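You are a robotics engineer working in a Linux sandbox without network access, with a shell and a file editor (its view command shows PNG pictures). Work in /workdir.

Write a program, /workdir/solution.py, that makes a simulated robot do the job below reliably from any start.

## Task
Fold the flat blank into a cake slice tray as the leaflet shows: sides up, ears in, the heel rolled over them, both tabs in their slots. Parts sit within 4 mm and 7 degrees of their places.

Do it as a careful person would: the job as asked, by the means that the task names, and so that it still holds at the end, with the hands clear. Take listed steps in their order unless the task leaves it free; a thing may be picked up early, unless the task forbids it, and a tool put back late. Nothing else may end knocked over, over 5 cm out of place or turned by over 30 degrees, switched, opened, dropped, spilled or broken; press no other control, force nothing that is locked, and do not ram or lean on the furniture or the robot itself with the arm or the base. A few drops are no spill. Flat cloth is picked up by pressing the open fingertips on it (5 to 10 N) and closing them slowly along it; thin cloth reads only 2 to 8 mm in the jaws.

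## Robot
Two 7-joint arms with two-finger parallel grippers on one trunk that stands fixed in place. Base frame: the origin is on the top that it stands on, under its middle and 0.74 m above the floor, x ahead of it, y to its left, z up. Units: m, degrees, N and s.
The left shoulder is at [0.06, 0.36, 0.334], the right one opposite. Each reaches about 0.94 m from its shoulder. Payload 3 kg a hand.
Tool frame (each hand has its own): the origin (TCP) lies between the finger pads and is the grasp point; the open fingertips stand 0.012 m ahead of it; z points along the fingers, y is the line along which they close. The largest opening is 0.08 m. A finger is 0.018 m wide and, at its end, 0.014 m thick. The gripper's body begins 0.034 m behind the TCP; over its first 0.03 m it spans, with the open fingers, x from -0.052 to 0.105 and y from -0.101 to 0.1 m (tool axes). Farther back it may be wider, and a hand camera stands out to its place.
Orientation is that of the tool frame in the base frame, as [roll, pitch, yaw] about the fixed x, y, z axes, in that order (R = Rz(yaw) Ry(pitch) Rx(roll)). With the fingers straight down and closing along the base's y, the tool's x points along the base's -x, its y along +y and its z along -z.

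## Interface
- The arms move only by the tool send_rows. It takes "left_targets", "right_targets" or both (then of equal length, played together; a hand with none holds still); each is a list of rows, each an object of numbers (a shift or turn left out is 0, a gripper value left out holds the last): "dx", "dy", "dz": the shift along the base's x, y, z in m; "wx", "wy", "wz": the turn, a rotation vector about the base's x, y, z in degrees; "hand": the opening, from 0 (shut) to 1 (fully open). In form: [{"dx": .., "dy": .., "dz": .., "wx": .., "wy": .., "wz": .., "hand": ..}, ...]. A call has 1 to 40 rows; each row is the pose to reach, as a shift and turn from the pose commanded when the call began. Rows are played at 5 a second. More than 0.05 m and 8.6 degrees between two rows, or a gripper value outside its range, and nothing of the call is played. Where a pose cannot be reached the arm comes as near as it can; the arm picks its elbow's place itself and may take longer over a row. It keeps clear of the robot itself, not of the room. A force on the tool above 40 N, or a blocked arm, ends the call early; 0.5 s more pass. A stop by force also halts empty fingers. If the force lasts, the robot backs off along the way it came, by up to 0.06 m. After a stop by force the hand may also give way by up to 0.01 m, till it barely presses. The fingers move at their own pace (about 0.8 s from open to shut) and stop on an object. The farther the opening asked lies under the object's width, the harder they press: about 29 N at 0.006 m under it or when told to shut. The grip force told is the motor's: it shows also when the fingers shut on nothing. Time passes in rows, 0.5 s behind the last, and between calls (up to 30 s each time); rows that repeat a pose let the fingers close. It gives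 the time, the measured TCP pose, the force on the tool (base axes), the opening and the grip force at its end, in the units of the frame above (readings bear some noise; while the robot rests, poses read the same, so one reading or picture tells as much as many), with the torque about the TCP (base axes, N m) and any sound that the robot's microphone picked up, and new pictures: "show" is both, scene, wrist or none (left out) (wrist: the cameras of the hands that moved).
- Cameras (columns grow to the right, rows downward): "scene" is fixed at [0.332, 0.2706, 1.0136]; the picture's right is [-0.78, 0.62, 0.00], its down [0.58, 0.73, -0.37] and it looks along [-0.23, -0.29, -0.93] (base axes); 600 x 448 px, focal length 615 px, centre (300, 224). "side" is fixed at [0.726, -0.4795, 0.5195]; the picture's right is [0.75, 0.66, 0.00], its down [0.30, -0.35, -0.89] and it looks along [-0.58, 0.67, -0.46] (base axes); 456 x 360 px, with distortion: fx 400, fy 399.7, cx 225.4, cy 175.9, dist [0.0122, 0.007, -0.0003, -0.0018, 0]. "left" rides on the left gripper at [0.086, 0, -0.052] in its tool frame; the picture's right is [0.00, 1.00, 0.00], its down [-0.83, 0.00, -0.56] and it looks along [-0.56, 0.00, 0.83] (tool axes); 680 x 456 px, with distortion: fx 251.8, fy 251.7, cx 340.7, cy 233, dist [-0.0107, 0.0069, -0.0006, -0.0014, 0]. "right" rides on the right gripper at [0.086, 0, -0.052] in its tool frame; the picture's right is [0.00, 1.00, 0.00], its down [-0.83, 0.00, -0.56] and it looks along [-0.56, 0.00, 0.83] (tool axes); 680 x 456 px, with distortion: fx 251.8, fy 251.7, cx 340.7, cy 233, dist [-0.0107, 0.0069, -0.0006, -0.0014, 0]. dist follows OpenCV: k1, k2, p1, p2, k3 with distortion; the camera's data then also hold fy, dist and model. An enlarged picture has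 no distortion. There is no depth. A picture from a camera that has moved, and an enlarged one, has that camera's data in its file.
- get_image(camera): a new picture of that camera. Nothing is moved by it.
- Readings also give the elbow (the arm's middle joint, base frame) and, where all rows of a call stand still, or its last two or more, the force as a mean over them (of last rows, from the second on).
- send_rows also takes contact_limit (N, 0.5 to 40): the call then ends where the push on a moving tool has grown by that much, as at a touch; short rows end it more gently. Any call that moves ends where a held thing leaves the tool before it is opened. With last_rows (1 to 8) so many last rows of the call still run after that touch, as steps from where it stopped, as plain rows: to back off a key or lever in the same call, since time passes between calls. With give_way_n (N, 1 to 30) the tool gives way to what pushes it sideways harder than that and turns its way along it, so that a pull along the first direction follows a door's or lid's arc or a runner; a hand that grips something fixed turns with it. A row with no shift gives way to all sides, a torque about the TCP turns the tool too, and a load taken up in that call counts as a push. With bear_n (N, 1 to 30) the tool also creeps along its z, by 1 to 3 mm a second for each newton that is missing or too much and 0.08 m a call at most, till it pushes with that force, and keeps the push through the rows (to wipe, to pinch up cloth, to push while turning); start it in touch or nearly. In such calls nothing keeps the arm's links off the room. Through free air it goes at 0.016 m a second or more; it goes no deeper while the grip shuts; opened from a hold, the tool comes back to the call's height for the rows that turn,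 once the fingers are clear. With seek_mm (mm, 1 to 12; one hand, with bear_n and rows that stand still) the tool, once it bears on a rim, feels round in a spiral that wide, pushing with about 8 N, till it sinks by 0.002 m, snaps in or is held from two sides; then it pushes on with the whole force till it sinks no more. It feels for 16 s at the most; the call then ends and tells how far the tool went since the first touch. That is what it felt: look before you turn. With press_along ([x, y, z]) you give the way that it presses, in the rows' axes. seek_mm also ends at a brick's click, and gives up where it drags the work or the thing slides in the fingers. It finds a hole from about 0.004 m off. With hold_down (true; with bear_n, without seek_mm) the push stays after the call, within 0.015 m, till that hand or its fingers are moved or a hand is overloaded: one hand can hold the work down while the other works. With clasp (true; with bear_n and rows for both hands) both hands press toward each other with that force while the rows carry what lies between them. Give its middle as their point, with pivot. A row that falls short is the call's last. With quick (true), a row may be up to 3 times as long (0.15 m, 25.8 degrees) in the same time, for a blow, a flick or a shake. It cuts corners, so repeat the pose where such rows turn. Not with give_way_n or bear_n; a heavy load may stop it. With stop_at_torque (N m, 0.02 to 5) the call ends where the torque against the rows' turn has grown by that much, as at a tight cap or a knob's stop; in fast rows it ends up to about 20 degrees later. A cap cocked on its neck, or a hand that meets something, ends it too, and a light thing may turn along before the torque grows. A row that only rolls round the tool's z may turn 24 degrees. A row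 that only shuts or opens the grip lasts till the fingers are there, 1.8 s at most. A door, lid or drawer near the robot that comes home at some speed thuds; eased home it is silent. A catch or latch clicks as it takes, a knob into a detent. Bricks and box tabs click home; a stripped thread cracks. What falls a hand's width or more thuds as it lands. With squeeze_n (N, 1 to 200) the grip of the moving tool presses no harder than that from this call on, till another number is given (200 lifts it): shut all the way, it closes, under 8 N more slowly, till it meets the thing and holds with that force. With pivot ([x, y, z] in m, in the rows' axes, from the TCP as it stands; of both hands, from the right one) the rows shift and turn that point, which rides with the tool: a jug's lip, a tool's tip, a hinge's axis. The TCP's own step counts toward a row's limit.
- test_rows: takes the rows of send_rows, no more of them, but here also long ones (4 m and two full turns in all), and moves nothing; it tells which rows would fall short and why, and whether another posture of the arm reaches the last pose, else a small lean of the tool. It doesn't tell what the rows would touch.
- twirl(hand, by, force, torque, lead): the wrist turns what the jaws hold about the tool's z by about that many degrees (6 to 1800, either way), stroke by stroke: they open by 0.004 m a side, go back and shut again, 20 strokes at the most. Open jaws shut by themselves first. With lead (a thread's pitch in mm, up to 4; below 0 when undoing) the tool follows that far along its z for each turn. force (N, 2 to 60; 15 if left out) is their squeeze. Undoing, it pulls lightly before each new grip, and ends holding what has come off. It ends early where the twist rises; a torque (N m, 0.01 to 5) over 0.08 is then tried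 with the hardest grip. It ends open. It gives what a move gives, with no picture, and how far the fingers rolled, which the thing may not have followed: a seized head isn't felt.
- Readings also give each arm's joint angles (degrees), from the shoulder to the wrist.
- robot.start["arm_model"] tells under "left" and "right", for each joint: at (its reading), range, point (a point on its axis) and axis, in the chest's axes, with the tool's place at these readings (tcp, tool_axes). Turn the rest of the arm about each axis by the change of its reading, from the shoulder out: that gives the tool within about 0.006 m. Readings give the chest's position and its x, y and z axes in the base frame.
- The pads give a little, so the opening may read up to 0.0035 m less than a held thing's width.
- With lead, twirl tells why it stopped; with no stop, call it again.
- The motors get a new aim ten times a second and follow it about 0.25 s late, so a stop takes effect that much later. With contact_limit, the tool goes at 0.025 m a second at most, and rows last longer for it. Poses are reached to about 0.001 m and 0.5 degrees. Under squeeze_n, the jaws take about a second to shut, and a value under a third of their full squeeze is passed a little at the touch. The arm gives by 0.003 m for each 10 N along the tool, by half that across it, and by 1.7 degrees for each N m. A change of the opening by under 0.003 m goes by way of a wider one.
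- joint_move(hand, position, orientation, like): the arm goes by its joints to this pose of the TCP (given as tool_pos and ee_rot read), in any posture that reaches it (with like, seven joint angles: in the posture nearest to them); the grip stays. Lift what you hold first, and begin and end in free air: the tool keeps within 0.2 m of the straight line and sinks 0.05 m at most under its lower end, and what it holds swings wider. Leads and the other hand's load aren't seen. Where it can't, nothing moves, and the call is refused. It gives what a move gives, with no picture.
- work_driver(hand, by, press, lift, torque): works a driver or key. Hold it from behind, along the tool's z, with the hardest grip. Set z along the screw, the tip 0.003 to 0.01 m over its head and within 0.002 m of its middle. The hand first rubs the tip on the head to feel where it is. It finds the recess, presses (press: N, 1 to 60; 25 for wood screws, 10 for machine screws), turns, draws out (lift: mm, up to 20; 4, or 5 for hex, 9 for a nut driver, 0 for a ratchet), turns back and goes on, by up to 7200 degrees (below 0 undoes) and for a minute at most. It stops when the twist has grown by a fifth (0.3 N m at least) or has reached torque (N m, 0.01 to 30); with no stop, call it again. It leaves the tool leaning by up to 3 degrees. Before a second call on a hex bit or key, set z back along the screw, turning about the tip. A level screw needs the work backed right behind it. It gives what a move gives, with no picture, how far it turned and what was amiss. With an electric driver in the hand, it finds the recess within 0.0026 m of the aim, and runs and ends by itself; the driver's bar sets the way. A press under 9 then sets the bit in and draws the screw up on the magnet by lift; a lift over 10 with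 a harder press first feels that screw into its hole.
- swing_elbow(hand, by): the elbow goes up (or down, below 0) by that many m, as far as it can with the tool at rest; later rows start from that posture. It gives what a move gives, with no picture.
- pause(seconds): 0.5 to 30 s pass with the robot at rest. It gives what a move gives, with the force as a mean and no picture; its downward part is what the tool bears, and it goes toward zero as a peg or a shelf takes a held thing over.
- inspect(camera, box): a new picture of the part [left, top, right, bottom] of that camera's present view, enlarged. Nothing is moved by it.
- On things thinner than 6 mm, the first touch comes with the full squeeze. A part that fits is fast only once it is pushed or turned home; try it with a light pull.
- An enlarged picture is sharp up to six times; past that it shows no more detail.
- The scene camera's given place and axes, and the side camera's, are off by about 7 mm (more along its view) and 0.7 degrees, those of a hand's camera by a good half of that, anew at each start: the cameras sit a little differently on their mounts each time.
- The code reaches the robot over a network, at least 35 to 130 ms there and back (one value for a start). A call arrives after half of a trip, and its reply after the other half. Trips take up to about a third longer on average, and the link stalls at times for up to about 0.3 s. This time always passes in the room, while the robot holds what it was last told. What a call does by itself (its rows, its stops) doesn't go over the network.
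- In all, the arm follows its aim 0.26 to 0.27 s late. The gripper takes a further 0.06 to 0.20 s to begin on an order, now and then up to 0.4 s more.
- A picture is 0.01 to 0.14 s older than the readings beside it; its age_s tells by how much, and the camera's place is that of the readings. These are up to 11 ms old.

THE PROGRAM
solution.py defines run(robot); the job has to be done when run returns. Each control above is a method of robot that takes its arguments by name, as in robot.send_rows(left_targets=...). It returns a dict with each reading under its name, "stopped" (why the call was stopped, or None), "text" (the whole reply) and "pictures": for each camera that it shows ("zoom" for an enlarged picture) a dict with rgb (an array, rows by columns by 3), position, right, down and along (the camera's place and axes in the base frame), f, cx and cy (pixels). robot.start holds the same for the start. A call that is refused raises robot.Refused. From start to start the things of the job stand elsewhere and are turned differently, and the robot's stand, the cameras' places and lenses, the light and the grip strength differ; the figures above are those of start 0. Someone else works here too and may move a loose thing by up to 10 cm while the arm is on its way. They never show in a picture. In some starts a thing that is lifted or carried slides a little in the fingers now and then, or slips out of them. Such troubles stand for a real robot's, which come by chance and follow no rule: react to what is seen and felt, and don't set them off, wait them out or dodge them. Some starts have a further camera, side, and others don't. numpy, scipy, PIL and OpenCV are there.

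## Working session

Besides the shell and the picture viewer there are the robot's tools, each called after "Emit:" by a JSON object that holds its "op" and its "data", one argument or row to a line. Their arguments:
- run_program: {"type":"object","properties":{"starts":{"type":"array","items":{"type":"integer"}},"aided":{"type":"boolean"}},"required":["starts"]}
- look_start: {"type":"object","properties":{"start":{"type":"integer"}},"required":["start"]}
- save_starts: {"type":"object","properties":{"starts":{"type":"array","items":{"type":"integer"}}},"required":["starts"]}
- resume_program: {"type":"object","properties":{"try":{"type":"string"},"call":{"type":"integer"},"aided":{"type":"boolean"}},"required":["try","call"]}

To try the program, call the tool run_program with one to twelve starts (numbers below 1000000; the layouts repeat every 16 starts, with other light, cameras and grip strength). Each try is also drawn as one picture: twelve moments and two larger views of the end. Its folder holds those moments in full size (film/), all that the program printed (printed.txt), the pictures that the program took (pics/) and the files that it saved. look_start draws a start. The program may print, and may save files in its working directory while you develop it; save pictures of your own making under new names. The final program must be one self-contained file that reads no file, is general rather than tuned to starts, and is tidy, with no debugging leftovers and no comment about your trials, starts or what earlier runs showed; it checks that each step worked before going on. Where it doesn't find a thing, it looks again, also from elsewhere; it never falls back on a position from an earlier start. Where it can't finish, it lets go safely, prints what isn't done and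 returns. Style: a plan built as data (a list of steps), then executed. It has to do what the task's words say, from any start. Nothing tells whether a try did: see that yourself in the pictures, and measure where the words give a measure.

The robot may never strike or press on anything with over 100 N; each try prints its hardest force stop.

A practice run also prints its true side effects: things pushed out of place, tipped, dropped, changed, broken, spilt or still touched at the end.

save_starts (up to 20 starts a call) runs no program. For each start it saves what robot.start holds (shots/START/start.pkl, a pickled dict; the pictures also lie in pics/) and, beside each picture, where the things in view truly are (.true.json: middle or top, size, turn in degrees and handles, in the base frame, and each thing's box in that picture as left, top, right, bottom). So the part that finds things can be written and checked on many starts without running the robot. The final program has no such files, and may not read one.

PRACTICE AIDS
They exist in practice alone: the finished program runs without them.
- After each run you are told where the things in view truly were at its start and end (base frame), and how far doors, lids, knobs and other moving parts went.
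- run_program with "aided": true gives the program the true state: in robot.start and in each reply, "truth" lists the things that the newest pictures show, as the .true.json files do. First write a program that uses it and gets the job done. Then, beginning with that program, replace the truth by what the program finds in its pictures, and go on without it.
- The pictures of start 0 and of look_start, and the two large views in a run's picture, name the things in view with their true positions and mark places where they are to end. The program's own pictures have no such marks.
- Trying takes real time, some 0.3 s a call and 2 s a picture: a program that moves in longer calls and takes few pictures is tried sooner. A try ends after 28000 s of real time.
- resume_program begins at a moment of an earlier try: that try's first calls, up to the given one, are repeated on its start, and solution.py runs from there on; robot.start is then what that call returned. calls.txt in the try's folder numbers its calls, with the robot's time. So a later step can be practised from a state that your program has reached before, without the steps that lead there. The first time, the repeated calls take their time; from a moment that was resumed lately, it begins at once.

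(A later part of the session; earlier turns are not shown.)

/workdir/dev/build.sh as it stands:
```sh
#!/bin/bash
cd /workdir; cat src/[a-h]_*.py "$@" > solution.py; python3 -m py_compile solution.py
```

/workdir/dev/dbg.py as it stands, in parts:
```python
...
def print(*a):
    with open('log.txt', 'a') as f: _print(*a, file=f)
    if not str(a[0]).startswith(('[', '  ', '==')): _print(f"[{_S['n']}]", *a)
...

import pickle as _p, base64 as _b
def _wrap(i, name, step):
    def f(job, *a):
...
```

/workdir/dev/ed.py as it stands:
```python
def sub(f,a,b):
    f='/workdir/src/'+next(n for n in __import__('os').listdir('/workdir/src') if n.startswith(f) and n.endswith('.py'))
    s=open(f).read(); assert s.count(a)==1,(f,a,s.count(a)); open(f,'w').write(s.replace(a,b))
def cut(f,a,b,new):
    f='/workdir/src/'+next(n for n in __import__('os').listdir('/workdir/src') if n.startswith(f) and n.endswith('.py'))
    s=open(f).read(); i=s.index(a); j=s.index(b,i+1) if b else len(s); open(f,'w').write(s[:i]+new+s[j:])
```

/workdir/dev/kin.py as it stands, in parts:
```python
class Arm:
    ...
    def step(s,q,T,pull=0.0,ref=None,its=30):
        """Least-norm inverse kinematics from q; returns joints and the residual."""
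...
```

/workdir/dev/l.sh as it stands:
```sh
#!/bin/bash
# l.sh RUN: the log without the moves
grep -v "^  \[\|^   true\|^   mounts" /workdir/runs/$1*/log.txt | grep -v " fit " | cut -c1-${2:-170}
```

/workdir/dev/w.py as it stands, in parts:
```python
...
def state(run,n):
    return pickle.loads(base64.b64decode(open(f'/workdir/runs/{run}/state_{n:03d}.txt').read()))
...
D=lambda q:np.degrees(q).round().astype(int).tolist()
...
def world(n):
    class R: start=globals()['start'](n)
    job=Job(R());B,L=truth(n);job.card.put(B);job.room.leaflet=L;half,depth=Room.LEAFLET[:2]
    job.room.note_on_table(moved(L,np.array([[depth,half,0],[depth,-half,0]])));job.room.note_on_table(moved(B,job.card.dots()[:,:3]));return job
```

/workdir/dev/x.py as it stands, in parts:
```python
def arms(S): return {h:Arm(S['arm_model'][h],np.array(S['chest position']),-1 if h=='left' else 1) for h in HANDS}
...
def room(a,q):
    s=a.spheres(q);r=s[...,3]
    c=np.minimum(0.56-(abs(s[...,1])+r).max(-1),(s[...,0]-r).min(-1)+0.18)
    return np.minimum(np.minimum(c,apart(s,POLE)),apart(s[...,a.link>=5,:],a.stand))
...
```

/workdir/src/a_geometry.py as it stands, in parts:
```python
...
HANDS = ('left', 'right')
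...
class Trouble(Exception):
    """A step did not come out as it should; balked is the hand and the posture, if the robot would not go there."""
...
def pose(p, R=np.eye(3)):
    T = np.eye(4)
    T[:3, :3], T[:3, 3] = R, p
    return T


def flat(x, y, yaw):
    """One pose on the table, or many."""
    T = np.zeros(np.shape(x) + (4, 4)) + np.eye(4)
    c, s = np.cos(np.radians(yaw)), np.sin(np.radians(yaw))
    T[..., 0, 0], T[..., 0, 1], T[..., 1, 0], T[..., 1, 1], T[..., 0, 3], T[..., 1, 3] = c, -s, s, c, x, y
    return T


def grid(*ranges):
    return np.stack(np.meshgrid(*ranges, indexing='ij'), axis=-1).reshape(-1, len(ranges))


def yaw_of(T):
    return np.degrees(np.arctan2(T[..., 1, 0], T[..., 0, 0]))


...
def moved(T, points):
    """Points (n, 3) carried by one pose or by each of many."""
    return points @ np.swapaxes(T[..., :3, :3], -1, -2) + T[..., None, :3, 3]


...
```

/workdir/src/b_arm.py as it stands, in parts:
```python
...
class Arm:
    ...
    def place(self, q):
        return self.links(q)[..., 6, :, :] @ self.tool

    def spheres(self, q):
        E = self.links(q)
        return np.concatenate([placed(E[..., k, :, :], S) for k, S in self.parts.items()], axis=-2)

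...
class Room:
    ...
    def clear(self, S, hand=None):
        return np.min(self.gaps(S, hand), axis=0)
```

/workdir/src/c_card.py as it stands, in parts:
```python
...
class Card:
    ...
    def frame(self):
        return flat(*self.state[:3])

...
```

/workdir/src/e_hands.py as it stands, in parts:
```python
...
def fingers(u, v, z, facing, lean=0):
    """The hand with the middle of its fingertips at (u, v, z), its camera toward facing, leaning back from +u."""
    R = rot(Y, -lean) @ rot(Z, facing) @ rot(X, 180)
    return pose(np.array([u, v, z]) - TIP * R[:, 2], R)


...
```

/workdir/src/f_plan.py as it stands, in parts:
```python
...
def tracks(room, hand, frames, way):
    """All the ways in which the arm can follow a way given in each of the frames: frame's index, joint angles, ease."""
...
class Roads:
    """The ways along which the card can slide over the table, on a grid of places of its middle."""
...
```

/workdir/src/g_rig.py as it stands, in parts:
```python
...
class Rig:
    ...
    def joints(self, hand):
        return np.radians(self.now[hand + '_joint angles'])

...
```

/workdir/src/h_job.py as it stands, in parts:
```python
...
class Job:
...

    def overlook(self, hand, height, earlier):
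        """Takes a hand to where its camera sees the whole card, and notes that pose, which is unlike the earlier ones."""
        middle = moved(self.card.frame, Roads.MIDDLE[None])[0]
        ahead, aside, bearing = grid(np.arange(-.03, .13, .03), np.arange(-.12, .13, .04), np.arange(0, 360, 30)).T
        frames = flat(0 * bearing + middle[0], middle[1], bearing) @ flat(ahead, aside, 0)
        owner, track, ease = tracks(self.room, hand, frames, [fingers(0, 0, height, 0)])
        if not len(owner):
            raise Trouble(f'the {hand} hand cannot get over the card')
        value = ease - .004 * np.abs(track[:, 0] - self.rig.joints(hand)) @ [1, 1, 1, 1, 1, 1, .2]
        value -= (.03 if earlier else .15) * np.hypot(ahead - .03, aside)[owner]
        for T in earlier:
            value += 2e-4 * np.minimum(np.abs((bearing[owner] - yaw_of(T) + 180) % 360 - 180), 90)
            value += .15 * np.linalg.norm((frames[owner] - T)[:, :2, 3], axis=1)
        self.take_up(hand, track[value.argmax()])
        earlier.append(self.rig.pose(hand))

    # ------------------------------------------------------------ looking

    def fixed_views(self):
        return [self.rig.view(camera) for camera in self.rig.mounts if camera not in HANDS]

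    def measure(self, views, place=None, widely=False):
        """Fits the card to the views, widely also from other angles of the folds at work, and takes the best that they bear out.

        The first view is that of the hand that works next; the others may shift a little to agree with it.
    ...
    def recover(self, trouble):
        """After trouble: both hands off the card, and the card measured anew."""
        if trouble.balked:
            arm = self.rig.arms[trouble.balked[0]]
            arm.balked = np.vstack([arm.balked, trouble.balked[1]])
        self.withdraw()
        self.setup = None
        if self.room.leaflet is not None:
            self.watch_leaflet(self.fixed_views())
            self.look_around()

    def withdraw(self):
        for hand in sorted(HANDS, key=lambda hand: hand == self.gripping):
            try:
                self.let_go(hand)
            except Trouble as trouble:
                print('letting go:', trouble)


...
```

Emit:
{"op": "resume_program", "data": {
  "try": "062_start1",
  "call": 246,
  "aided": true
}}

```text
start 1: the program ran to its end; ended at 498 s after 4 calls; force stops 1, the hardest at 41 N; side effects: none; picture: runs/063_start1/film.png
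truly, at the start (base frame, m): cake slice blank middle [0.17, -0.008, 0.001], turned 9.0 degrees; leaflet middle [0.437, 0.021, 0.133], turned -75.0 degrees; cake slice blank right ear middle [0.275, -0.091, 0.001], turned to -0.0 degrees (shut 107.0, open 0.0); cake slice blank right side middle [0.226, 0.011, 0.001], turned to -0.0 degrees (shut 90.0, open 0.0)
truly, at the end (base frame, m): cake slice blank middle [0.322, -0.187, 0.001], turned -157.0 degrees; cake slice blank right side middle [0.273, -0.22, 0.004], turned to 5.2 degrees (shut 90.0, open 0.0); cake slice blank inner wall middle [0.251, -0.022, 0.001], turned to 0.1 degrees (shut 90.0, open 0.0); cake slice blank wall top middle [0.262, -0.05, 0.001], turned to 0.0 degrees (shut 90.0, open 0.0); cake slice blank left side middle [0.366, -0.175, 0.026], turned to 54.6 degrees (shut 90.0, open 0.0); cake slice blank left ear middle [0.354, -0.063, 0.025], turned to 0.3 degrees (shut 107.0, open 0.0); cake slice blank heel wall middle [0.275, -0.079, 0.001], turned to 0.0 degrees (shut 90.0, open 0.0); leaflet middle [0.437, 0.021, 0.133], turned -75.0 degrees; cake slice blank right ear middle [0.2, -0.133, 0.004], turned to 1.1 degrees (shut 107.0, open 0.0); letter y block middle [0.15, -0.49, 0.012], turned 93.0 degrees
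truly, parts that move: cake slice blank right ear turns from 107 (shut) to 0 (open) degrees: -0 at the start, -0 to 1.1 on the way, 1.1 at the end; cake slice blank right side turns from 90 (shut) to 0 (open) degrees: -0 at the start, -0.2 to 5.2 on the way, 5.2 at the end; cake slice blank left side turns from 90 (shut) to 0 (open) degrees: -0 at the start, -0 to 116.8 on the way, 54.6 at the end; cake slice blank heel wall turns from 90 (shut) to 0 (open) degrees: -0 at the start, -0.1 to 0.3 on the way, 0 at the end; cake slice blank left ear turns from 107 (shut) to 0 (open) degrees: -0 at the start, -0 to 0.4 on the way, 0.3 at the end; cake slice blank wall top turns from 90 (shut) to 0 (open) degrees: -0 at the start, -0.1 to 0.6 on the way, 0 at the end; cake slice blank inner wall turns from 90 (shut) to 0 (open) degrees: -0 at the start, -0 to 0.1 on the way, 0.1 at the end
[250] raise the heel wall: the card is not where it was
[250] not done: raise the heel wall; roll the heel over the ears; press the tabs into their slots; let go and see that the tray holds
```

```bash
cd /workdir && dev/build.sh dev/dbg.py dev/twice.py && tail -3 solution.py
```

```text
    job.rig.view(cam or 'scene'); B, f, tilt = _true(); E = np.linalg.inv(job.card.frame) @ B
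    print(f'where {tag}: heel', (E[:2, 3] * 1000).round(1), 'tip', ((E @ [.175, 0, 0, 1])[:2] * 1000 - [175, 0]).round(1), f'yaw {yaw_of(E):.0f}', np.nan_to_num(f, nan=-99).round(), 'tilt', tilt)
ATTEMPTS = 2
```

Emit:
{"op": "run_program", "data": {
  "starts": [1,2,4,6],
  "aided": true
}}

```text
start 1: the program crashed; ended at 461 s after 248 calls; force stops 0; side effects: slice right side is still touched; slice left side is still touched; picture: runs/064_start1/film.png
truly, at the start (base frame, m): cake slice blank middle [0.17, -0.008, 0.001], turned 9.0 degrees; leaflet middle [0.437, 0.021, 0.133], turned -75.0 degrees; cake slice blank right ear middle [0.275, -0.091, 0.001], turned to -0.0 degrees (shut 107.0, open 0.0); cake slice blank right side middle [0.226, 0.011, 0.001], turned to -0.0 degrees (shut 90.0, open 0.0)
truly, at the end (base frame, m): cake slice blank middle [0.286, -0.185, 0.001], turned -169.0 degrees; cake slice blank left side middle [0.328, -0.183, 0.028], turned to 63.0 degrees (shut 90.0, open 0.0); cake slice blank right side middle [0.246, -0.198, 0.028], turned to 64.4 degrees (shut 90.0, open 0.0); cake slice blank left ear middle [0.318, -0.09, 0.038], turned to 86.9 degrees (shut 107.0, open 0.0); cake slice blank right ear middle [0.222, -0.107, 0.037], turned to 87.5 degrees (shut 107.0, open 0.0); cake slice blank wall top middle [0.259, -0.038, 0.003], turned to 0.0 degrees (shut 90.0, open 0.0); cake slice blank inner wall middle [0.253, -0.008, 0.003], turned to 0.0 degrees (shut 90.0, open 0.0); cake slice blank heel wall middle [0.265, -0.07, 0.002], turned to 0.5 degrees (shut 90.0, open 0.0); leaflet middle [0.437, 0.021, 0.133], turned -75.0 degrees; letter y block middle [0.15, -0.49, 0.012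], turned 93.0 degrees
truly, parts that move: cake slice blank right ear turns from 107 (shut) to 0 (open) degrees: -0 at the start, -0 to 104.4 on the way, 87.5 at the end; cake slice blank right side turns from 90 (shut) to 0 (open) degrees: -0 at the start, -0 to 119.8 on the way, 64.4 at the end; cake slice blank left side turns from 90 (shut) to 0 (open) degrees: -0 at the start, -0 to 114.9 on the way, 63 at the end; cake slice blank heel wall turns from 90 (shut) to 0 (open) degrees: -0 at the start, -0 to 0.9 on the way, 0.5 at the end; cake slice blank left ear turns from 107 (shut) to 0 (open) degrees: -0 at the start, -0 to 87.1 on the way, 86.9 at the end; cake slice blank wall top turns from 90 (shut) to 0 (open) degrees: -0 at the start, -0.5 to 0.6 on the way, 0 at the end; cake slice blank inner wall turns from 90 (shut) to 0 (open) degrees: -0 at the start, -0 to 0.6 on the way, 0 at the end
Traceback (most recent call last):
  File "solution.py", line 1539, in run
    step(job, *arguments)
    ~~~~^^^^^^^^^^^^^^^^^
  File "solution.py", line 1624, in f
    return step(job, *a)
  File "solution.py", line 1430, in raise_heel
    self.look(heel, tip, widely=self.card.folds[FLAP_FOLDS].sum() > 13)
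    ~~~~~~~~~^^^^^^^^^^^^^^^^^^^^^^^^^^^^^^^^^^^^^^^^^^^^^^^^^^^^^^^^^^
  File "solution.py", line 1117, in look
    if not self.sight([self.rig.view(hand) for hand in hands], widely):
           ~~~~~~~~~~^^^^^^^^^^^^^^^^^^^^^^^^^^^^^^^^^^^^^^^^^^^^^^^^^
  File "solution.py", line 1112, in sight
    if self.measure(views, widely=widely) or self.measure(views[:1], widely=True):
       ~~~~~~~~~~~~^^^^^^^^^^^^^^^^^^^^^^
  File "solution.py", line 1091, in measure
    for angles in (None, *others * widely):
                          ~~~~~~~^~~~~~~~
TypeError: can't multiply sequence by non-int of type 'numpy.bool'

start 2: the program ran to its end; ended at 121 s after 31 calls; force stops 0; side effects: none; picture: runs/064_start2/film.png
truly, at the start (base frame, m): cake slice blank middle [0.086, -0.157, 0.001], turned -87.0 degrees; leaflet middle [0.376, -0.102, 0.133], turned -85.0 degrees
truly, at the end (base frame, m): cake slice blank middle [0.086, -0.157, 0.001], turned -87.0 degrees; cake slice blank inner wall middle [-0.093, -0.167, 0.001], turned to -0.0 degrees (shut 90.0, open 0.0); cake slice blank wall top middle [-0.063, -0.165, 0.001], turned to -0.0 degrees (shut 90.0, open 0.0); cake slice blank heel wall middle [-0.031, -0.163, 0.001], turned to -0.0 degrees (shut 90.0, open 0.0); cake slice blank right ear middle [-0.007, -0.253, 0.001], turned to -0.0 degrees (shut 107.0, open 0.0); cake slice blank left ear middle [-0.016, -0.072, 0.001], turned to -0.0 degrees (shut 107.0, open 0.0); cake slice blank right side middle [0.1, -0.214, 0.001], turned to -0.0 degrees (shut 90.0, open 0.0); cake slice blank left side middle [0.094, -0.099, 0.001], turned to -0.0 degrees (shut 90.0, open 0.0); letter k block middle [-0.03, -0.58, 0.012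], turned -82.0 degrees; letter y block middle [0.05, -0.59, 0.012], turned 93.0 degrees
truly, parts that move: cake slice blank left side turns from 90 (shut) to 0 (open) degrees: -0 at the start, -0 to -0 on the way, -0 at the end; cake slice blank right side turns from 90 (shut) to 0 (open) degrees: -0 at the start, -0 to -0 on the way, -0 at the end; cake slice blank heel wall turns from 90 (shut) to 0 (open) degrees: -0 at the start, -0 to -0 on the way, -0 at the end; cake slice blank left ear turns from 107 (shut) to 0 (open) degrees: -0 at the start, -0 to -0 on the way, -0 at the end; cake slice blank right ear turns from 107 (shut) to 0 (open) degrees: -0 at the start, -0 to -0 on the way, -0 at the end; cake slice blank wall top turns from 90 (shut) to 0 (open) degrees: -0 at the start, -0 to -0 on the way, -0 at the end; cake slice blank inner wall turns from 90 (shut) to 0 (open) degrees: -0 at the start, -0 to -0 on the way, -0 at the end
[9] measure the blank and the cameras: the left arm has no free way
[17] REFUSED joint_move was refused: it found no way there; nothing moved {'left': [23, 18, 49, 137, -24, 33, -119], 'right': [0, -40, 0, 135, 0, 85, 0]} left [21.0, 52.0, 80.0, 127.0, -55.0, 56.0, -135.0] [-0.02  -0.167  0.168]
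[22] REFUSED joint_move was refused: it found no way there; nothing moved {'left': [11, 60, 97, 127, -14, 59, -159], 'right': [0, -40, 0, 135, 0, 85, 0]} left [24.0, 57.0, 85.0, 121.0, -32.0, 62.0, -154.0] [-0.099 -0.152  0.227]
[23] REFUSED joint_move was refused: it found no way there; nothing moved {'left': [21, 61, 90, 122, -28, 64, -158], 'right': [0, -40, 0, 135, 0, 85, 0]} left [31.0, 61.0, 82.0, 116.0, -42.0, 68.0, -158.0] [-0.104 -0.162  0.193]
[25] REFUSED joint_move was refused: it found no way there; nothing moved {'left': [42, 57, 74, 110, -61, 66, -159], 'right': [0, -40, 0, 135, 0, 85, 0]} left [43.0, 54.0, 71.0, 110.0, -55.0, 69.0, -150.0] [-0.079 -0.207  0.145]
[25] REFUSED joint_move was refused: it found no way there; nothing moved {'left': [42, 57, 74, 110, -61, 66, -159], 'right': [0, -40, 0, 135, 0, 85, 0]} left [42.0, 57.0, 72.0, 111.0, -59.0, 67.0, -160.0] [-0.09  -0.209  0.136]
[25] REFUSED joint_move was refused: it found no way there; nothing moved {'left': [42, 57, 74, 110, -61, 66, -159], 'right': [0, -40, 0, 135, 0, 85, 0]} left [41.0, 59.0, 72.0, 111.0, -59.0, 66.0, -150.0] [-0.082 -0.208  0.129]
[25] measure the blank and the cameras: the left arm does not get to its posture
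[25] not done: measure the blank and the cameras; fold the left side up; fold the right side up; turn the left ear in; turn the right ear in; raise the heel wall; roll the heel over the ears; press the tabs into their slots; let go and see that the tray holds

start 4: the program crashed; ended at 461 s after 228 calls; force stops 0; side effects: slice right side is still touched; slice left side is still touched; picture: runs/064_start4/film.png
truly, at the start (base frame, m): cake slice blank middle [0.187, -0.039, 0.001], turned -61.0 degrees; leaflet middle [0.478, -0.11, 0.133], turned -87.0 degrees; cake slice blank right side middle [0.223, -0.085, 0.001], turned to -0.0 degrees (shut 90.0, open 0.0); cake slice blank left side middle [0.168, 0.016, 0.001], turned to -0.0 degrees (shut 90.0, open 0.0); letter y block middle [0.15, -0.54, 0.012], turned 93.0 degrees; leaflet middle [0.489, -0.86, 0.133], turned -90.0 degrees; letter e block middle [0.16, -0.61, 0.012], turned -80.0 degrees
truly, at the end (base frame, m): cake slice blank middle [0.335, 0.141, 0.001], turned -40.0 degrees; cake slice blank right side middle [0.37, 0.119, 0.029], turned to 65.2 degrees (shut 90.0, open 0.0); cake slice blank left side middle [0.307, 0.171, 0.028], turned to 67.1 degrees (shut 90.0, open 0.0); cake slice blank right ear middle [0.315, 0.042, 0.038], turned to 86.3 degrees (shut 107.0, open 0.0); cake slice blank left ear middle [0.242, 0.103, 0.037], turned to 86.7 degrees (shut 107.0, open 0.0); cake slice blank inner wall middle [0.22, 0.003, 0.003], turned to 0.3 degrees (shut 90.0, open 0.0); cake slice blank wall top middle [0.239, 0.026, 0.002], turned to 1.1 degrees (shut 90.0, open 0.0); cake slice blank heel wall middle [0.26, 0.051, 0.002], turned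 to -0.0 degrees (shut 90.0, open 0.0); leaflet middle [0.478, -0.11, 0.133], turned -87.0 degrees
truly, parts that move: cake slice blank right side turns from 90 (shut) to 0 (open) degrees: -0 at the start, -0 to 117 on the way, 65.2 at the end; cake slice blank left side turns from 90 (shut) to 0 (open) degrees: -0 at the start, -0 to 120.1 on the way, 67.1 at the end; cake slice blank heel wall turns from 90 (shut) to 0 (open) degrees: -0 at the start, -0 to 0.3 on the way, -0 at the end; cake slice blank left ear turns from 107 (shut) to 0 (open) degrees: -0 at the start, -0 to 86.8 on the way, 86.7 at the end; cake slice blank wall top turns from 90 (shut) to 0 (open) degrees: -0 at the start, -0.4 to 1.3 on the way, 1.1 at the end; cake slice blank right ear turns from 107 (shut) to 0 (open) degrees: -0 at the start, -0 to 86.4 on the way, 86.3 at the end; cake slice blank inner wall turns from 90 (shut) to 0 (open) degrees: -0 at the start, -0 to 0.4 on the way, 0.3 at the end
Traceback (most recent call last):
  File "solution.py", line 1539, in run
    step(job, *arguments)
    ~~~~^^^^^^^^^^^^^^^^^
  File "solution.py", line 1624, in f
    return step(job, *a)
  File "solution.py", line 1430, in raise_heel
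    self.look(heel, tip, widely=self.card.folds[FLAP_FOLDS].sum() > 13)
    ~~~~~~~~~^^^^^^^^^^^^^^^^^^^^^^^^^^^^^^^^^^^^^^^^^^^^^^^^^^^^^^^^^^
  File "solution.py", line 1117, in look
    if not self.sight([self.rig.view(hand) for hand in hands], widely):
           ~~~~~~~~~~^^^^^^^^^^^^^^^^^^^^^^^^^^^^^^^^^^^^^^^^^^^^^^^^^
  File "solution.py", line 1112, in sight
    if self.measure(views, widely=widely) or self.measure(views[:1], widely=True):
       ~~~~~~~~~~~~^^^^^^^^^^^^^^^^^^^^^^
  File "solution.py", line 1091, in measure
    for angles in (None, *others * widely):
                          ~~~~~~~^~~~~~~~
TypeError: can't multiply sequence by non-int of type 'numpy.bool'

start 6: the program crashed; ended at 417 s after 195 calls; force stops 0; side effects: slice right side is still touched; slice left side is still touched; picture: runs/064_start6/film.png
truly, at the start (base frame, m): cake slice blank middle [0.174, 0.033, 0.001], turned -9.0 degrees; leaflet middle [0.513, 0.047, 0.133], turned -90.0 degrees; cake slice blank right ear middle [0.248, -0.078, 0.001], turned to -0.0 degrees (shut 107.0, open 0.0); cake slice blank right side middle [0.232, 0.034, 0.001], turned to -0.0 degrees (shut 90.0, open 0.0); cake slice blank heel wall middle [0.155, -0.084, 0.001], turned to -0.0 degrees (shut 90.0, open 0.0); cake slice blank wall top middle [0.15, -0.115, 0.001], turned to -0.0 degrees (shut 90.0, open 0.0); cake slice blank inner wall middle [0.146, -0.145, 0.001], turned to -0.0 degrees (shut 90.0, open 0.0)
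truly, at the end (base frame, m): cake slice blank middle [0.37, -0.181, 0.001], turned -148.0 degrees; cake slice blank left side middle [0.408, -0.164, 0.028], turned to 64.1 degrees (shut 90.0, open 0.0); cake slice blank right side middle [0.338, -0.208, 0.028], turned to 63.9 degrees (shut 90.0, open 0.0); cake slice blank left ear middle [0.366, -0.081, 0.037], turned to 88.7 degrees (shut 107.0, open 0.0); cake slice blank right ear middle [0.283, -0.132, 0.037], turned to 88.4 degrees (shut 107.0, open 0.0); cake slice blank wall top middle [0.292, -0.053, 0.001], turned to 0.7 degrees (shut 90.0, open 0.0); cake slice blank inner wall middle [0.276, -0.028, 0.002], turned to 0.3 degrees (shut 90.0, open 0.0); cake slice blank heel wall middle [0.309, -0.081, 0.001], turned to -0.0 degrees (shut 90.0, open 0.0); leaflet middle [0.514, 0.047, 0.133], turned -89.0 degrees; letter e block middle [0.16, -0.56, 0.012], turned -80.0 degrees; letter k block middle [0.07, -0.48, 0.012], turned -82.0 degrees
truly, parts that move: cake slice blank right ear turns from 107 (shut) to 0 (open) degrees: -0 at the start, -0 to 88.6 on the way, 88.4 at the end; cake slice blank right side turns from 90 (shut) to 0 (open) degrees: -0 at the start, -0 to 117.9 on the way, 63.9 at the end; cake slice blank heel wall turns from 90 (shut) to 0 (open) degrees: -0 at the start, -0.1 to 0.4 on the way, -0 at the end; cake slice blank wall top turns from 90 (shut) to 0 (open) degrees: -0 at the start, -0.5 to 0.8 on the way, 0.7 at the end; cake slice blank inner wall turns from 90 (shut) to 0 (open) degrees: -0 at the start, -0 to 0.5 on the way, 0.3 at the end; cake slice blank left ear turns from 107 (shut) to 0 (open) degrees: -0 at the start, -0 to 100.9 on the way, 88.7 at the end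; cake slice blank left side turns from 90 (shut) to 0 (open) degrees: -0 at the start, -0 to 118.3 on the way, 64.1 at the end
Traceback (most recent call last):
  File "solution.py", line 1539, in run
    step(job, *arguments)
    ~~~~^^^^^^^^^^^^^^^^^
  File "solution.py", line 1624, in f
    return step(job, *a)
  File "solution.py", line 1430, in raise_heel
    self.look(heel, tip, widely=self.card.folds[FLAP_FOLDS].sum() > 13)
    ~~~~~~~~~^^^^^^^^^^^^^^^^^^^^^^^^^^^^^^^^^^^^^^^^^^^^^^^^^^^^^^^^^^
  File "solution.py", line 1117, in look
    if not self.sight([self.rig.view(hand) for hand in hands], widely):
           ~~~~~~~~~~^^^^^^^^^^^^^^^^^^^^^^^^^^^^^^^^^^^^^^^^^^^^^^^^^
  File "solution.py", line 1112, in sight
    if self.measure(views, widely=widely) or self.measure(views[:1], widely=True):
       ~~~~~~~~~~~~^^^^^^^^^^^^^^^^^^^^^^
  File "solution.py", line 1091, in measure
    for angles in (None, *others * widely):
                          ~~~~~~~^~~~~~~~
TypeError: can't multiply sequence by non-int of type 'numpy.bool'
```

```bash
cd /workdir && cut -c1-220 runs/064_start2/log.txt; dev/l.sh 064_start1 | cut -c1-170; dev/l.sh 064_start4 | cut -c1-170;  dev/l.sh 064_start6 | cut -c1-170
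```

```text
== [0] find the blank and the leaflet t 6
  [1] send l n2 p 278.9 -80.4 320.3 F -0.5 -0.4 0.2 g 80.1/0
[3] leaflet [ 0.285 -0.115] 4 score 0.71
[3] find_card [ 0.005 -0.16   2.   ] score 0.93
[3] find_card [ 0.005 -0.16   2.   ] score 0.93
== [3] measure the blank and the cameras t 14
  [4] join l n0 p 401.8 16.4 305.4 F -0.1 -0.1 0.9 g 80.1/0 q [45, 9, 10, 109, -1, 61, 32] dq 1
  [5] join l n0 p 79.5 4.2 189.9 F 0.7 0.5 -0.5 g 80.1/0 q [50, 6, 37, 133, -6, 42, -29] dq 0
[6] find_card [ 0.001 -0.163  2.667] score 0.94
  [7] join l n0 p 196.4 36.6 119.9 F -0.6 0.0 0.9 g 80.1/0 q [39, 14, 33, 138, -14, 31, -126] dq 4
  [9] join r n0 p 389.4 -215.6 458.0 F -0.7 0.1 0.9 g 79.9/0 q [0, -40, 0, 135, 0, 85, 0] dq 0
measure the blank and the cameras: the left arm has no free way
[11] leaflet [ 0.285 -0.11 ] 4 score 0.94
[13] fit -0.0034 -0.1595 2.5 moved [-4.026 3.295] -0.2 folds [0 0 0 0 0 0 0] agree 0.87 57 stray 0.00 doubt 0.3 0.2 0.1 | err -1.9 1.4 -0.5 true [0 0 0 0 0 0 0]
== [13] measure the blank and the cameras t 112
  [14] join l n0 p 79.9 4.0 190.1 F -0.2 -0.2 0.1 g 80.1/0 q [30, 9, 58, 134, -11, 42, -24] dq 0
[15] find_card [ 0.001 -0.163  2.667] score 0.94
  [16] join l n0 p 195.7 36.4 120.1 F -0.3 0.2 0.0 g 80.1/0 q [23, 18, 49, 137, -24, 33, -119] dq 1
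REFUSED joint_move was refused: it found no way there; nothing moved {'left': [23, 18, 49, 137, -24, 33, -119], 'right': [0, -40, 0, 135, 0, 85, 0]} left [21.0, 52.0, 80.0, 127.0, -55.0, 56.0, -135.0] [-0.02  -0.167  0.1
  [18] join l n0 p 196.2 -6.5 190.1 F -0.6 0.0 -0.8 g 80.1/0 q [6, 26, 71, 127, -28, 48, -126] dq 0
  [19] join l n0 p 238.7 -26.6 319.3 F 0.9 -0.0 0.1 g 80.1/0 q [-12, 34, 93, 116, -32, 64, -134] dq 0
  [20] join l n0 p 77.6 -22.7 361.7 F 0.3 0.3 0.1 g 80.1/0 q [-6, 48, 99, 118, -16, 64, -150] dq 1
  [21] join l n0 p -37.6 19.8 452.4 F -0.8 0.0 -0.2 g 80.1/0 q [0, 63, 106, 120, 1, 64, -167] dq 2
  [22] join l n0 p -115.2 48.9 323.0 F -0.1 -0.2 -0.9 g 80.1/0 q [11, 60, 97, 127, -14, 59, -159] dq 2
REFUSED joint_move was refused: it found no way there; nothing moved {'left': [11, 60, 97, 127, -14, 59, -159], 'right': [0, -40, 0, 135, 0, 85, 0]} left [24.0, 57.0, 85.0, 121.0, -32.0, 62.0, -154.0] [-0.099 -0.152  0.2
  [23] join l n0 p -115.2 29.5 252.2 F -0.3 0.2 -0.1 g 80.1/0 q [21, 61, 90, 122, -28, 64, -158] dq 0
REFUSED joint_move was refused: it found no way there; nothing moved {'left': [21, 61, 90, 122, -28, 64, -158], 'right': [0, -40, 0, 135, 0, 85, 0]} left [31.0, 61.0, 82.0, 116.0, -42.0, 68.0, -158.0] [-0.104 -0.162  0.1
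  [24] join l n0 p -102.6 -58.1 150.5 F -0.3 0.0 0.4 g 80.1/0 q [42, 57, 74, 110, -61, 66, -159] dq 2
REFUSED joint_move was refused: it found no way there; nothing moved {'left': [42, 57, 74, 110, -61, 66, -159], 'right': [0, -40, 0, 135, 0, 85, 0]} left [43.0, 54.0, 71.0, 110.0, -55.0, 69.0, -150.0] [-0.079 -0.207  0.1
REFUSED joint_move was refused: it found no way there; nothing moved {'left': [42, 57, 74, 110, -61, 66, -159], 'right': [0, -40, 0, 135, 0, 85, 0]} left [42.0, 57.0, 72.0, 111.0, -59.0, 67.0, -160.0] [-0.09  -0.209  0.1
REFUSED joint_move was refused: it found no way there; nothing moved {'left': [42, 57, 74, 110, -61, 66, -159], 'right': [0, -40, 0, 135, 0, 85, 0]} left [41.0, 59.0, 72.0, 111.0, -59.0, 66.0, -150.0] [-0.082 -0.208  0.1
measure the blank and the cameras: the left arm does not get to its posture
not done: measure the blank and the cameras; fold the left side up; fold the right side up; turn the left ear in; turn the right ear in; raise the heel wall; roll the heel over the ears; press the tabs into their slots; 
== [0] find the blank and the leaflet t 6
[4] leaflet [0.349 0.013] 15 score 0.97
[4] find_card [ 0.19  -0.081 98.667] score 0.97
[4] find_card [ 0.19  -0.081 98.667] score 0.97
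== [4] measure the blank and the cameras t 17
[6] find_card [ 0.186 -0.105 98.667] score 0.95
[27] leaflet [ 0.349 -0.003] 15 score 0.97
== [27] fold the left side up t 76
[27] setup L of 1: None t 76
[27] setup L of 30133: ease 20 merit 11 [ 0.275 -0.266] 120 tip left -90 way 9 [[58, 19, 24, 134, -17, 29, 18], [40, 19, -32, 153, -139, -14, -61]] t 133
[27] leg left way 9/12 steps 14/14 to [ 0.275 -0.266] 120 q [64, 19, 8, 145, -10, 7, 1]
[43] setup L of 1: ease 20 merit 11 [ 0.275 -0.263] 119 tip left -90 way 9 [[57, 19, 25, 135, -16, 28, 16], [40, 19, -32, 153, -139, -14, -59]] t 208
== [80] fold the right side up t 307
[80] setup R of 1: ease 20 merit 14 [ 0.277 -0.264] 118 tip left -90 way 9 [[37, 14, 26, 142, -14, 25, 31], [32, 15, -26, 159, -143, -10, -59]] t 307
== [115] turn the left ear in t 397
[115] setup ears of 1: None t 397
[115] setup ears of 30133: ease 11 merit 1 [ 0.275 -0.11 ] -80 tip right -90 way 1 [[59, 12, -55, 152, -154, -23, 61], [35, 13, 26, 145, -14, 24, 83]] t 425
[115] leg left way 2/9 steps 9/16 to [ 0.248 -0.21 ] 160 q [51, 48, 22, 93, -30, 34, 27]
[137] leg left way 2/9 steps 9/16 to [ 0.248 -0.17 ] -160 q [61, 36, 7, 111, -24, 29, 66]
[147] leg left way 1/9 steps 9/16 to [ 0.247 -0.156] -125 q [60, 28, 5, 122, 14, 33, 67]
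[157] find_card [   0.244   -0.142 -147.861] score 0.31
[157] leg left way 1/9 steps 10/15 to [ 0.258 -0.111] -105 q [63, 23, 2, 131, 21, 26, 77]
[167] leg left way 8/9 steps 7/7 to [ 0.275 -0.11 ] -80 q [74, 18, -12, 146, -16, 10, 57]
[179] leg left way 8/9 steps 5/5 to [ 0.275 -0.11 ] -80 q [87, 18, -22, 147, -10, 12, 69]
[188] setup ears of 1: None t 621
[188] leg left way 0/9 steps 2/2 to [ 0.275 -0.11 ] -80 q [56, 46, 19, 87, -18, 50, -184]
[197] setup ears of 1: ease 11 merit -2 [ 0.273 -0.11 ] -80 tip right -90 way 1 [[60, 12, -55, 152, -155, -23, 61], [35, 12, 26, 145, -14, 24, 84]] t 647
== [226] turn the right ear in t 731
== [235] raise the heel wall t 767
[235] setup heel of 1: ease 8 merit 8 [ 0.271 -0.105] -80 tip right -90 way 1 [[27, 20, -22, 156, -122, -9, 29], [29, 0, 34, 150, 0, 30, 73]] t 767
== [0] find the blank and the leaflet t 6
[4] leaflet [ 0.397 -0.115] 1 score 0.93
[4] find_card [ 0.123 -0.079 27.333] score 0.92
[4] find_card [ 0.123 -0.079 27.333] score 0.92
== [4] measure the blank and the cameras t 17
[6] find_card [ 0.112 -0.087 28.667] score 0.90
[26] leaflet [ 0.387 -0.115] 1 score 0.96
== [26] fold the left side up t 74
[26] setup L of 1: None t 74
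[26] setup L of 30133: ease 20 merit 10 [ 0.259 -0.243] 130 tip left -90 way 9 [[44, 25, 41, 132, -31, 32, 42], [46, 18, -31, 154, -139, -14, -64]] t 199
[26] leg left way 6/12 steps 7/16 to [ 0.181 -0.103] 50 q [59, 20, 25, 142, -52, 15, -109]
[39] leg left way 9/12 steps 12/16 to [ 0.245 -0.23 ] 100 q [85, 19, -5, 140, 34, 18, -89]
[51] leg left way 7/12 steps 7/7 to [ 0.259 -0.243] 130 q [62, 43, 12, 96, 3, 44, -102]
[66] setup L of 1: ease 3 merit -13 [ 0.26 -0.24] 120 tip left -90 way 7 [[58, 16, 25, 139, -15, 27, 19], [49, 18, -31, 154, -139, -14, -51]] t 323
[66] leg left way 11/12 steps 3/3 to [ 0.259 -0.243] 130 q [66, 41, 6, 98, -2, 52, -167]
[78] setup L of 1: ease 18 merit 8 [ 0.259 -0.241] 128 tip left -90 way 9 [[43, 24, 42, 134, -31, 32, 39], [46, 18, -31, 154, -139, -14, -62]] t 345
== [124] fold the right side up t 492
[124] setup R of 1: ease 19 merit 13 [ 0.259 -0.24 ] 128 tip left -90 way 9 [[41, 10, 27, 150, -11, 22, 43], [38, 14, -26, 159, -143, -9, -62]] t 492
== [155] turn the left ear in t 585
[155] setup ears of 1: None t 585
[155] setup ears of 30133: ease 16 merit 6 [0.281 0.077] 50 tip left -90 way 1 [[-7, 1, 27, 161, -2, 18, -109], [36, 9, 27, 150, -11, 22, -67]] t 635
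[155] leg left way 2/9 steps 10/16 to [ 0.297 -0.16 ] 85 q [51, 44, 21, 101, -33, 32, 40]
[172] leg left way 2/9 steps 16/16 to [0.281 0.057] 50 q [32, 40, 34, 115, -38, 26, 0]
[183] setup ears of 1: ease 8 merit -2 [0.282 0.056] 51 tip left -90 way 1 [[-26, 3, 48, 160, -6, 19, -102], [35, 6, 27, 154, -8, 21, -71]] t 738
[183] leg left way 0/9 steps 3/3 to [0.281 0.077] 50 q [-26, 3, 48, 160, -6, 19, -102]
[191] setup ears of 1: ease 20 merit 11 [0.281 0.076] 50 tip left -90 way 1 [[-6, 19, 21, 157, -46, 9, -70], [36, 9, 27, 150, -11, 22, -67]] t 762
== [208] turn the right ear in t 819
== [217] raise the heel wall t 855
[217] setup heel of 1: ease 4 merit -2 [0.283 0.076] 50 tip left -90 way 1 [[-4, 20, 18, 156, -49, 8, -68], [79, -3, -14, 154, -2, 29, -74]] t 855
[217] setup heel of 30133: ease 4 merit -3 [0.283 0.076] 50 tip left -90 way 1 [[-29, 2, 49, 161, -4, 18, -107], [79, -3, -14, 154, -2, 29, -74]] t 909
== [0] find the blank and the leaflet t 6
[4] leaflet [0.429 0.066] 0 score 0.92
[4] find_card [ 0.166 -0.073 81.333] score 0.91
[4] find_card [ 0.166 -0.073 81.333] score 0.91
== [4] measure the blank and the cameras t 17
[6] find_card [ 0.158 -0.053 81.333] score 0.84
[22] leaflet [0.424 0.05 ] 1 score 0.99
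== [22] fold the left side up t 67
[22] setup L of 1: None t 68
[22] setup L of 30133: ease 20 merit 11 [ 0.27  -0.228] 110 tip left -90 way 9 [[52, 12, 26, 146, -13, 24, 2], [48, 19, -33, 152, -139, -15, -43]] t 218
[22] leg left way 8/12 steps 15/15 to [ 0.27  -0.228] 110 q [55, 16, 20, 144, -18, 32, -8]
[37] setup L of 1: ease 20 merit 11 [ 0.271 -0.226] 110 tip left -90 way 9 [[52, 12, 26, 147, -13, 24, 2], [49, 20, -33, 152, -139, -15, -43]] t 287
== [71] fold the right side up t 389
[71] setup R of 1: ease 20 merit 14 [ 0.271 -0.226] 110 tip left -90 way 9 [[31, 11, 27, 147, -13, 24, 17], [44, 15, -28, 158, -143, -11, -40]] t 389
== [113] turn the left ear in t 518
[113] setup ears of 1: None t 518
[113] setup ears of 30133: ease 16 merit 6 [ 0.325 -0.114] -60 tip right 90 way 0 [[-16, 1, 27, 161, -1, 18, -108], [34, 16, 25, 140, -15, 26, -78]] t 583
[113] leg left way 0/9 steps 14/16 to [ 0.239 -0.201] 45 q [36, 8, 32, 152, -12, 22, 9]
[118] leg left way 2/9 steps 9/16 to [ 0.23 -0.18] 0 q [36, 42, 39, 114, -32, 31, -41]
[137] leg left way 2/9 steps 9/13 to [ 0.317 -0.121] -40 q [24, 42, 50, 122, -38, 37, -78]
[146] leg left way 2/9 steps 5/5 to [ 0.325 -0.114] -60 q [6, 39, 55, 129, -41, 45, -128]
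[154] setup ears of 1: ease 14 merit 4 [ 0.325 -0.116] -58 tip right 90 way 0 [[-17, 2, 27, 160, -3, 18, -109], [-2, 30, 59, 137, -46, 36, -54]] t 717
== [174] turn the right ear in t 779
== [183] raise the heel wall t 819
[183] setup heel of 1: ease 8 merit 7 [ 0.331 -0.112] -59 tip right 90 way 0 [[1, 18, 8, 157, -30, 5, -84], [-26, 45, 84, 140, -60, 54, -47]] t 819
[183] setup heel of 30133: ease 4 merit -3 [ 0.331 -0.112] -59 tip right 90 way 0 [[-17, 2, 27, 159, -3, 19, -107], [-26, 45, 84, 140, -60, 54, -47]] t 883
```

View /workdir/runs/064_start2/film.png

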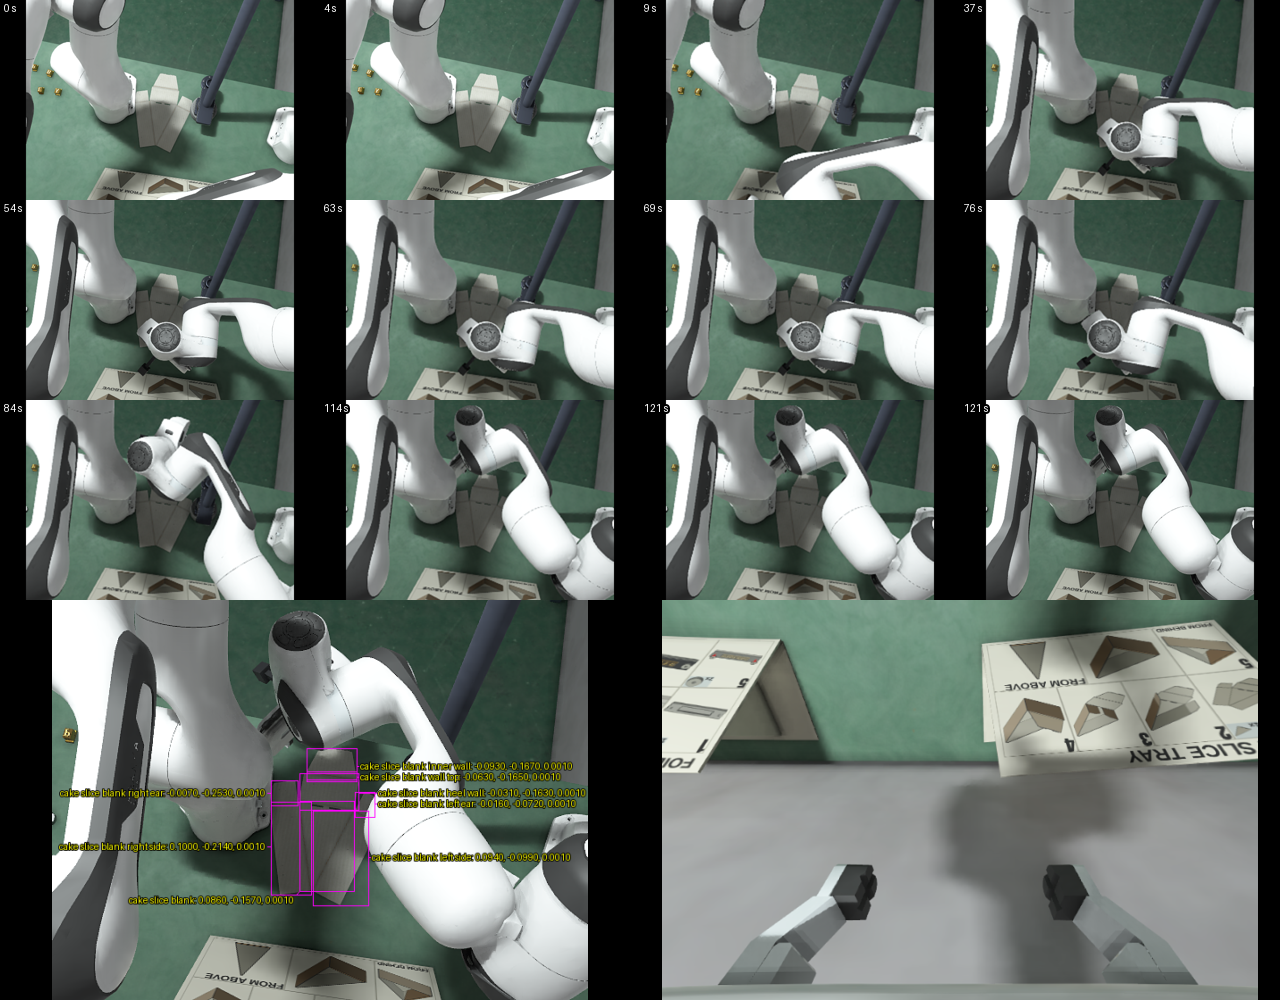

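```bash
cd /workdir && cat > /tmp/e.py <<'E'
exec(open('/workdir/dev/ed.py').read())
sub('h','for angles in (None, *others * widely):','for angles in (None, *others) if widely else (None,):')
cut('h','    def overlook(self','    # ------------------------------------------------------------ looking','''    def overlook(self, hand, height, earlier):
        """Takes a hand to where its camera sees the whole card, and notes that pose, which is unlike the earlier ones."""
        middle, now = moved(self.card.frame, Roads.MIDDLE[None])[0], self.rig.joints(hand)
        ahead, aside, bearing = grid(np.arange(-.03, .19, .035), np.arange(-.16, .17, .04), np.arange(0, 360, 30)).T
        frames = flat(0 * bearing + middle[0], middle[1], bearing) @ flat(ahead, aside, 0)
        owner, track, ease = tracks(self.room, hand, frames, [fingers(0, 0, height, 0)])
        if not len(owner):
            raise Trouble(f'the {hand} hand cannot get over the card')
        on_the_way = self.room.clear(self.rig.arms[hand].spheres(np.linspace(now, track[:, 0], 6)[1:]), hand).min(axis=0)
        value = 2 * ease + np.clip(on_the_way, -.01, .05) - .004 * np.abs(track[:, 0] - now) @ [1, 1, 1, 1, 1, 1, .2]
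        value -= (.05 if earlier else .15) * np.hypot(ahead - .03, aside)[owner]
        for T in earlier:
            value += 1.5e-4 * np.minimum(np.abs((bearing[owner] - yaw_of(T) + 180) % 360 - 180), 90)
            value += .12 * np.minimum(np.linalg.norm((frames[owner] - T)[:, :2, 3], axis=1), .16)
        self.take_up(hand, track[value.argmax()])
        earlier.append(self.rig.pose(hand))

''')
sub('h','''        except Trouble as trouble:
            print(f'{name}: {trouble}')''','''        except Exception as trouble:
            print(f'{name}: {trouble}')''')
sub('h','''        if trouble.balked:''','''        if isinstance(trouble, Trouble) and trouble.balked:''')
s=open('/workdir/dev/dbg.py').read()
s=s.replace('''        return step(job, *a)
''','''        try: return step(job, *a)
        except Trouble: raise
        except Exception:
            import traceback; print('CRASH', traceback.format_exc()); raise
''')
s=s.replace('''
import pickle as _p''','''_rec = Job.recover
def _drec(self, t):
    try: return _rec(self, t)
    except Trouble: raise
    except Exception:
        import traceback; print('CRASH', traceback.format_exc()); raise
Job.recover = _drec

import pickle as _p''')
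open('/workdir/dev/dbg.py','w').write(s)
E
python3 /tmp/e.py; cat > /tmp/a.py <<'E'
exec(open('/workdir/dev/w.py').read())
for n in (2,14,1,5,0):
    job=world(n);rig=job.rig;print(n,job.card.state[:3])
    def take_up(hand,track):
        q=track[0];T=rig.arms[hand].place(q);rig.now[hand+'_joint angles']=np.degrees(q);rig.now[hand+'_tool_pos']=T[:3,3];rig.now[hand+'_ee_rot']=Rotation.from_matrix(T[:3,:3]).as_euler('xyz',degrees=True)
        m=(np.linalg.inv(T)@job.card.frame@[.03,0,0,1])[:2]
        print('  ',hand,D(q),T[:3,3],round(yaw_of(T)),'card at',m,'clear',round(1000*job.room.clear(rig.arms[hand].spheres(q),hand)))
    job.take_up=take_up;t=time.time()
    for hand in HANDS:
        e=[]
        for h in (.19,.12,.15): job.overlook(hand,h,e)
    print(time.time()-t)
E
python3 /tmp/a.py
```

```text
2 [-0.001 -0.162  3.   ]
   left [46, -9, 37, 148, 9, 39, 47] [ 0.115 -0.071  0.202] 150 card at [ 0.03 -0.12] clear 20
   left [47, 22, 24, 124, -15, 37, -69] [ 0.244 -0.174  0.132] 30 card at [-0.18 -0.12] clear 43
   left [41, 8, 34, 139, -8, 35, -160] [ 0.187 -0.115  0.162] -60 card at [-0.04  0.16] clear 69
   right [35, -25, 46, 159, 27, 42, -153] [ 0.144 -0.001  0.202] 30 card at [-0.18  0.08] clear 27
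   right [16, -5, 53, 158, 9, 25, -119] [ 0.209 -0.     0.132] 0 card at [-0.18  0.16] clear 54
   right [18, -13, 54, 157, 20, 32, -127] [ 0.209 -0.     0.162] 0 card at [-0.18  0.16] clear 65
3.2486519813537598
14 [   0.149   -0.145 -146.   ]
   left [47, 1, 35, 139, -1, 40, -7] [ 0.124 -0.122  0.202] 90 card at [-0.04 -0.  ] clear 40
   left [47, 27, 23, 116, -16, 40, -100] [ 0.269 -0.202  0.132] 0 card at [-0.145 -0.04 ] clear 69
   left [33, 2, 33, 146, -2, 33, -173] [ 0.247 -0.056  0.162] -60 card at [0.03 0.16] clear 81
   right [-13, 71, 100, 145, -71, 80, -108] [0.11  0.054 0.202] 60 card at [-0.18  0.12] clear 32
   right [-11, 45, 82, 142, -63, 52, -182] [0.172 0.074 0.132] 120 card at [-0.18 -0.16] clear 51
   right [6, -8, 56, 153, 12, 32, -129] [ 0.269 -0.002  0.162] 0 card at [-0.145  0.16 ] clear 57
5.497602939605713
1 [ 0.184 -0.094 99.   ]
   left [79, -4, -9, 145, -1, 39, -110] [ 0.219 -0.065  0.202] 0 card at [-0.04 -0.  ] clear 64
   left [88, -1, -13, 156, -1, 25, 16] [ 0.159 -0.03   0.132] 120 card at [-0.04  0.  ] clear 49
   left [76, 21, -6, 117, 3, 42, 99] [ 0.254 -0.206  0.162] -150 card at [-0.005  0.16 ] clear 54
   right [36, -25, 46, 159, 27, 42, 29] [0.135 0.002 0.202] -150 card at [-0.005 -0.08 ] clear 26
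   right [-19, 13, 71, 149, -25, 29, -76] [0.304 0.002 0.132] -30 card at [-0.075  0.12 ] clear 50
   right [5, 25, 68, 133, -36, 42, -141] [0.2   0.131 0.162] 60 card at [-0.18  0.08] clear 61
8.309771537780762
5 [ 0.142 -0.074 92.   ]
   left [53, -20, 30, 159, 16, 39, 9] [ 0.121 -0.01   0.202] 120 card at [-0.04  0.  ] clear 21
   left [9, 13, 51, 143, -20, 31, -73] [ 0.276 -0.059  0.132] 30 card at [-0.11 -0.08] clear 62
   left [26, 18, 50, 131, -22, 39, -178] [ 0.181 -0.154  0.162] -90 card at [-0.11  0.04] clear 59
   right [28, -24, 47, 158, 26, 42, -128] [ 0.181 -0.004  0.202] 0 card at [-0.04  0.04] clear 38
   right [31, 18, 48, 136, -25, 34, -172] [0.141 0.136 0.132] 90 card at [-0.18 -0.  ] clear 49
   right [22, -2, 35, 150, 2, 32, -65] [0.3   0.001 0.162] -60 card at [-0.04  0.16] clear 65
7.398428678512573
0 [  0.153   0.106 -63.   ]
   left [38, -25, 45, 159, 27, 42, 60] [ 0.127 -0.001  0.202] -180 card at [-0.04  0.08] clear 22
   left [-30, 9, 78, 152, -19, 28, -85] [0.322 0.03  0.132] 30 card at [-0.11 -0.12] clear 63
   left [-5, 21, 73, 139, -33, 40, -146] [ 0.222 -0.097  0.162] -60 card at [-0.18 -0.04] clear 74
   right [25, -15, 57, 150, 19, 40, 36] [0.132 0.059 0.202] -150 card at [-0.04 -0.  ] clear 22
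   right [25, -2, 32, 157, 3, 25, -65] [ 0.274 -0.026  0.132] -60 card at [-0.145  0.04 ] clear 76
   right [41, 14, 27, 130, -10, 38, -135] [0.262 0.134 0.162] 30 card at [-0.11 -0.  ] clear 89
7.959918737411499
```

```bash
cd /workdir && dev/build.sh dev/dbg.py dev/twice.py && python3 -m pyflakes solution.py 2>&1 | head
```

```text
python3.13: No module named pyflakes
```

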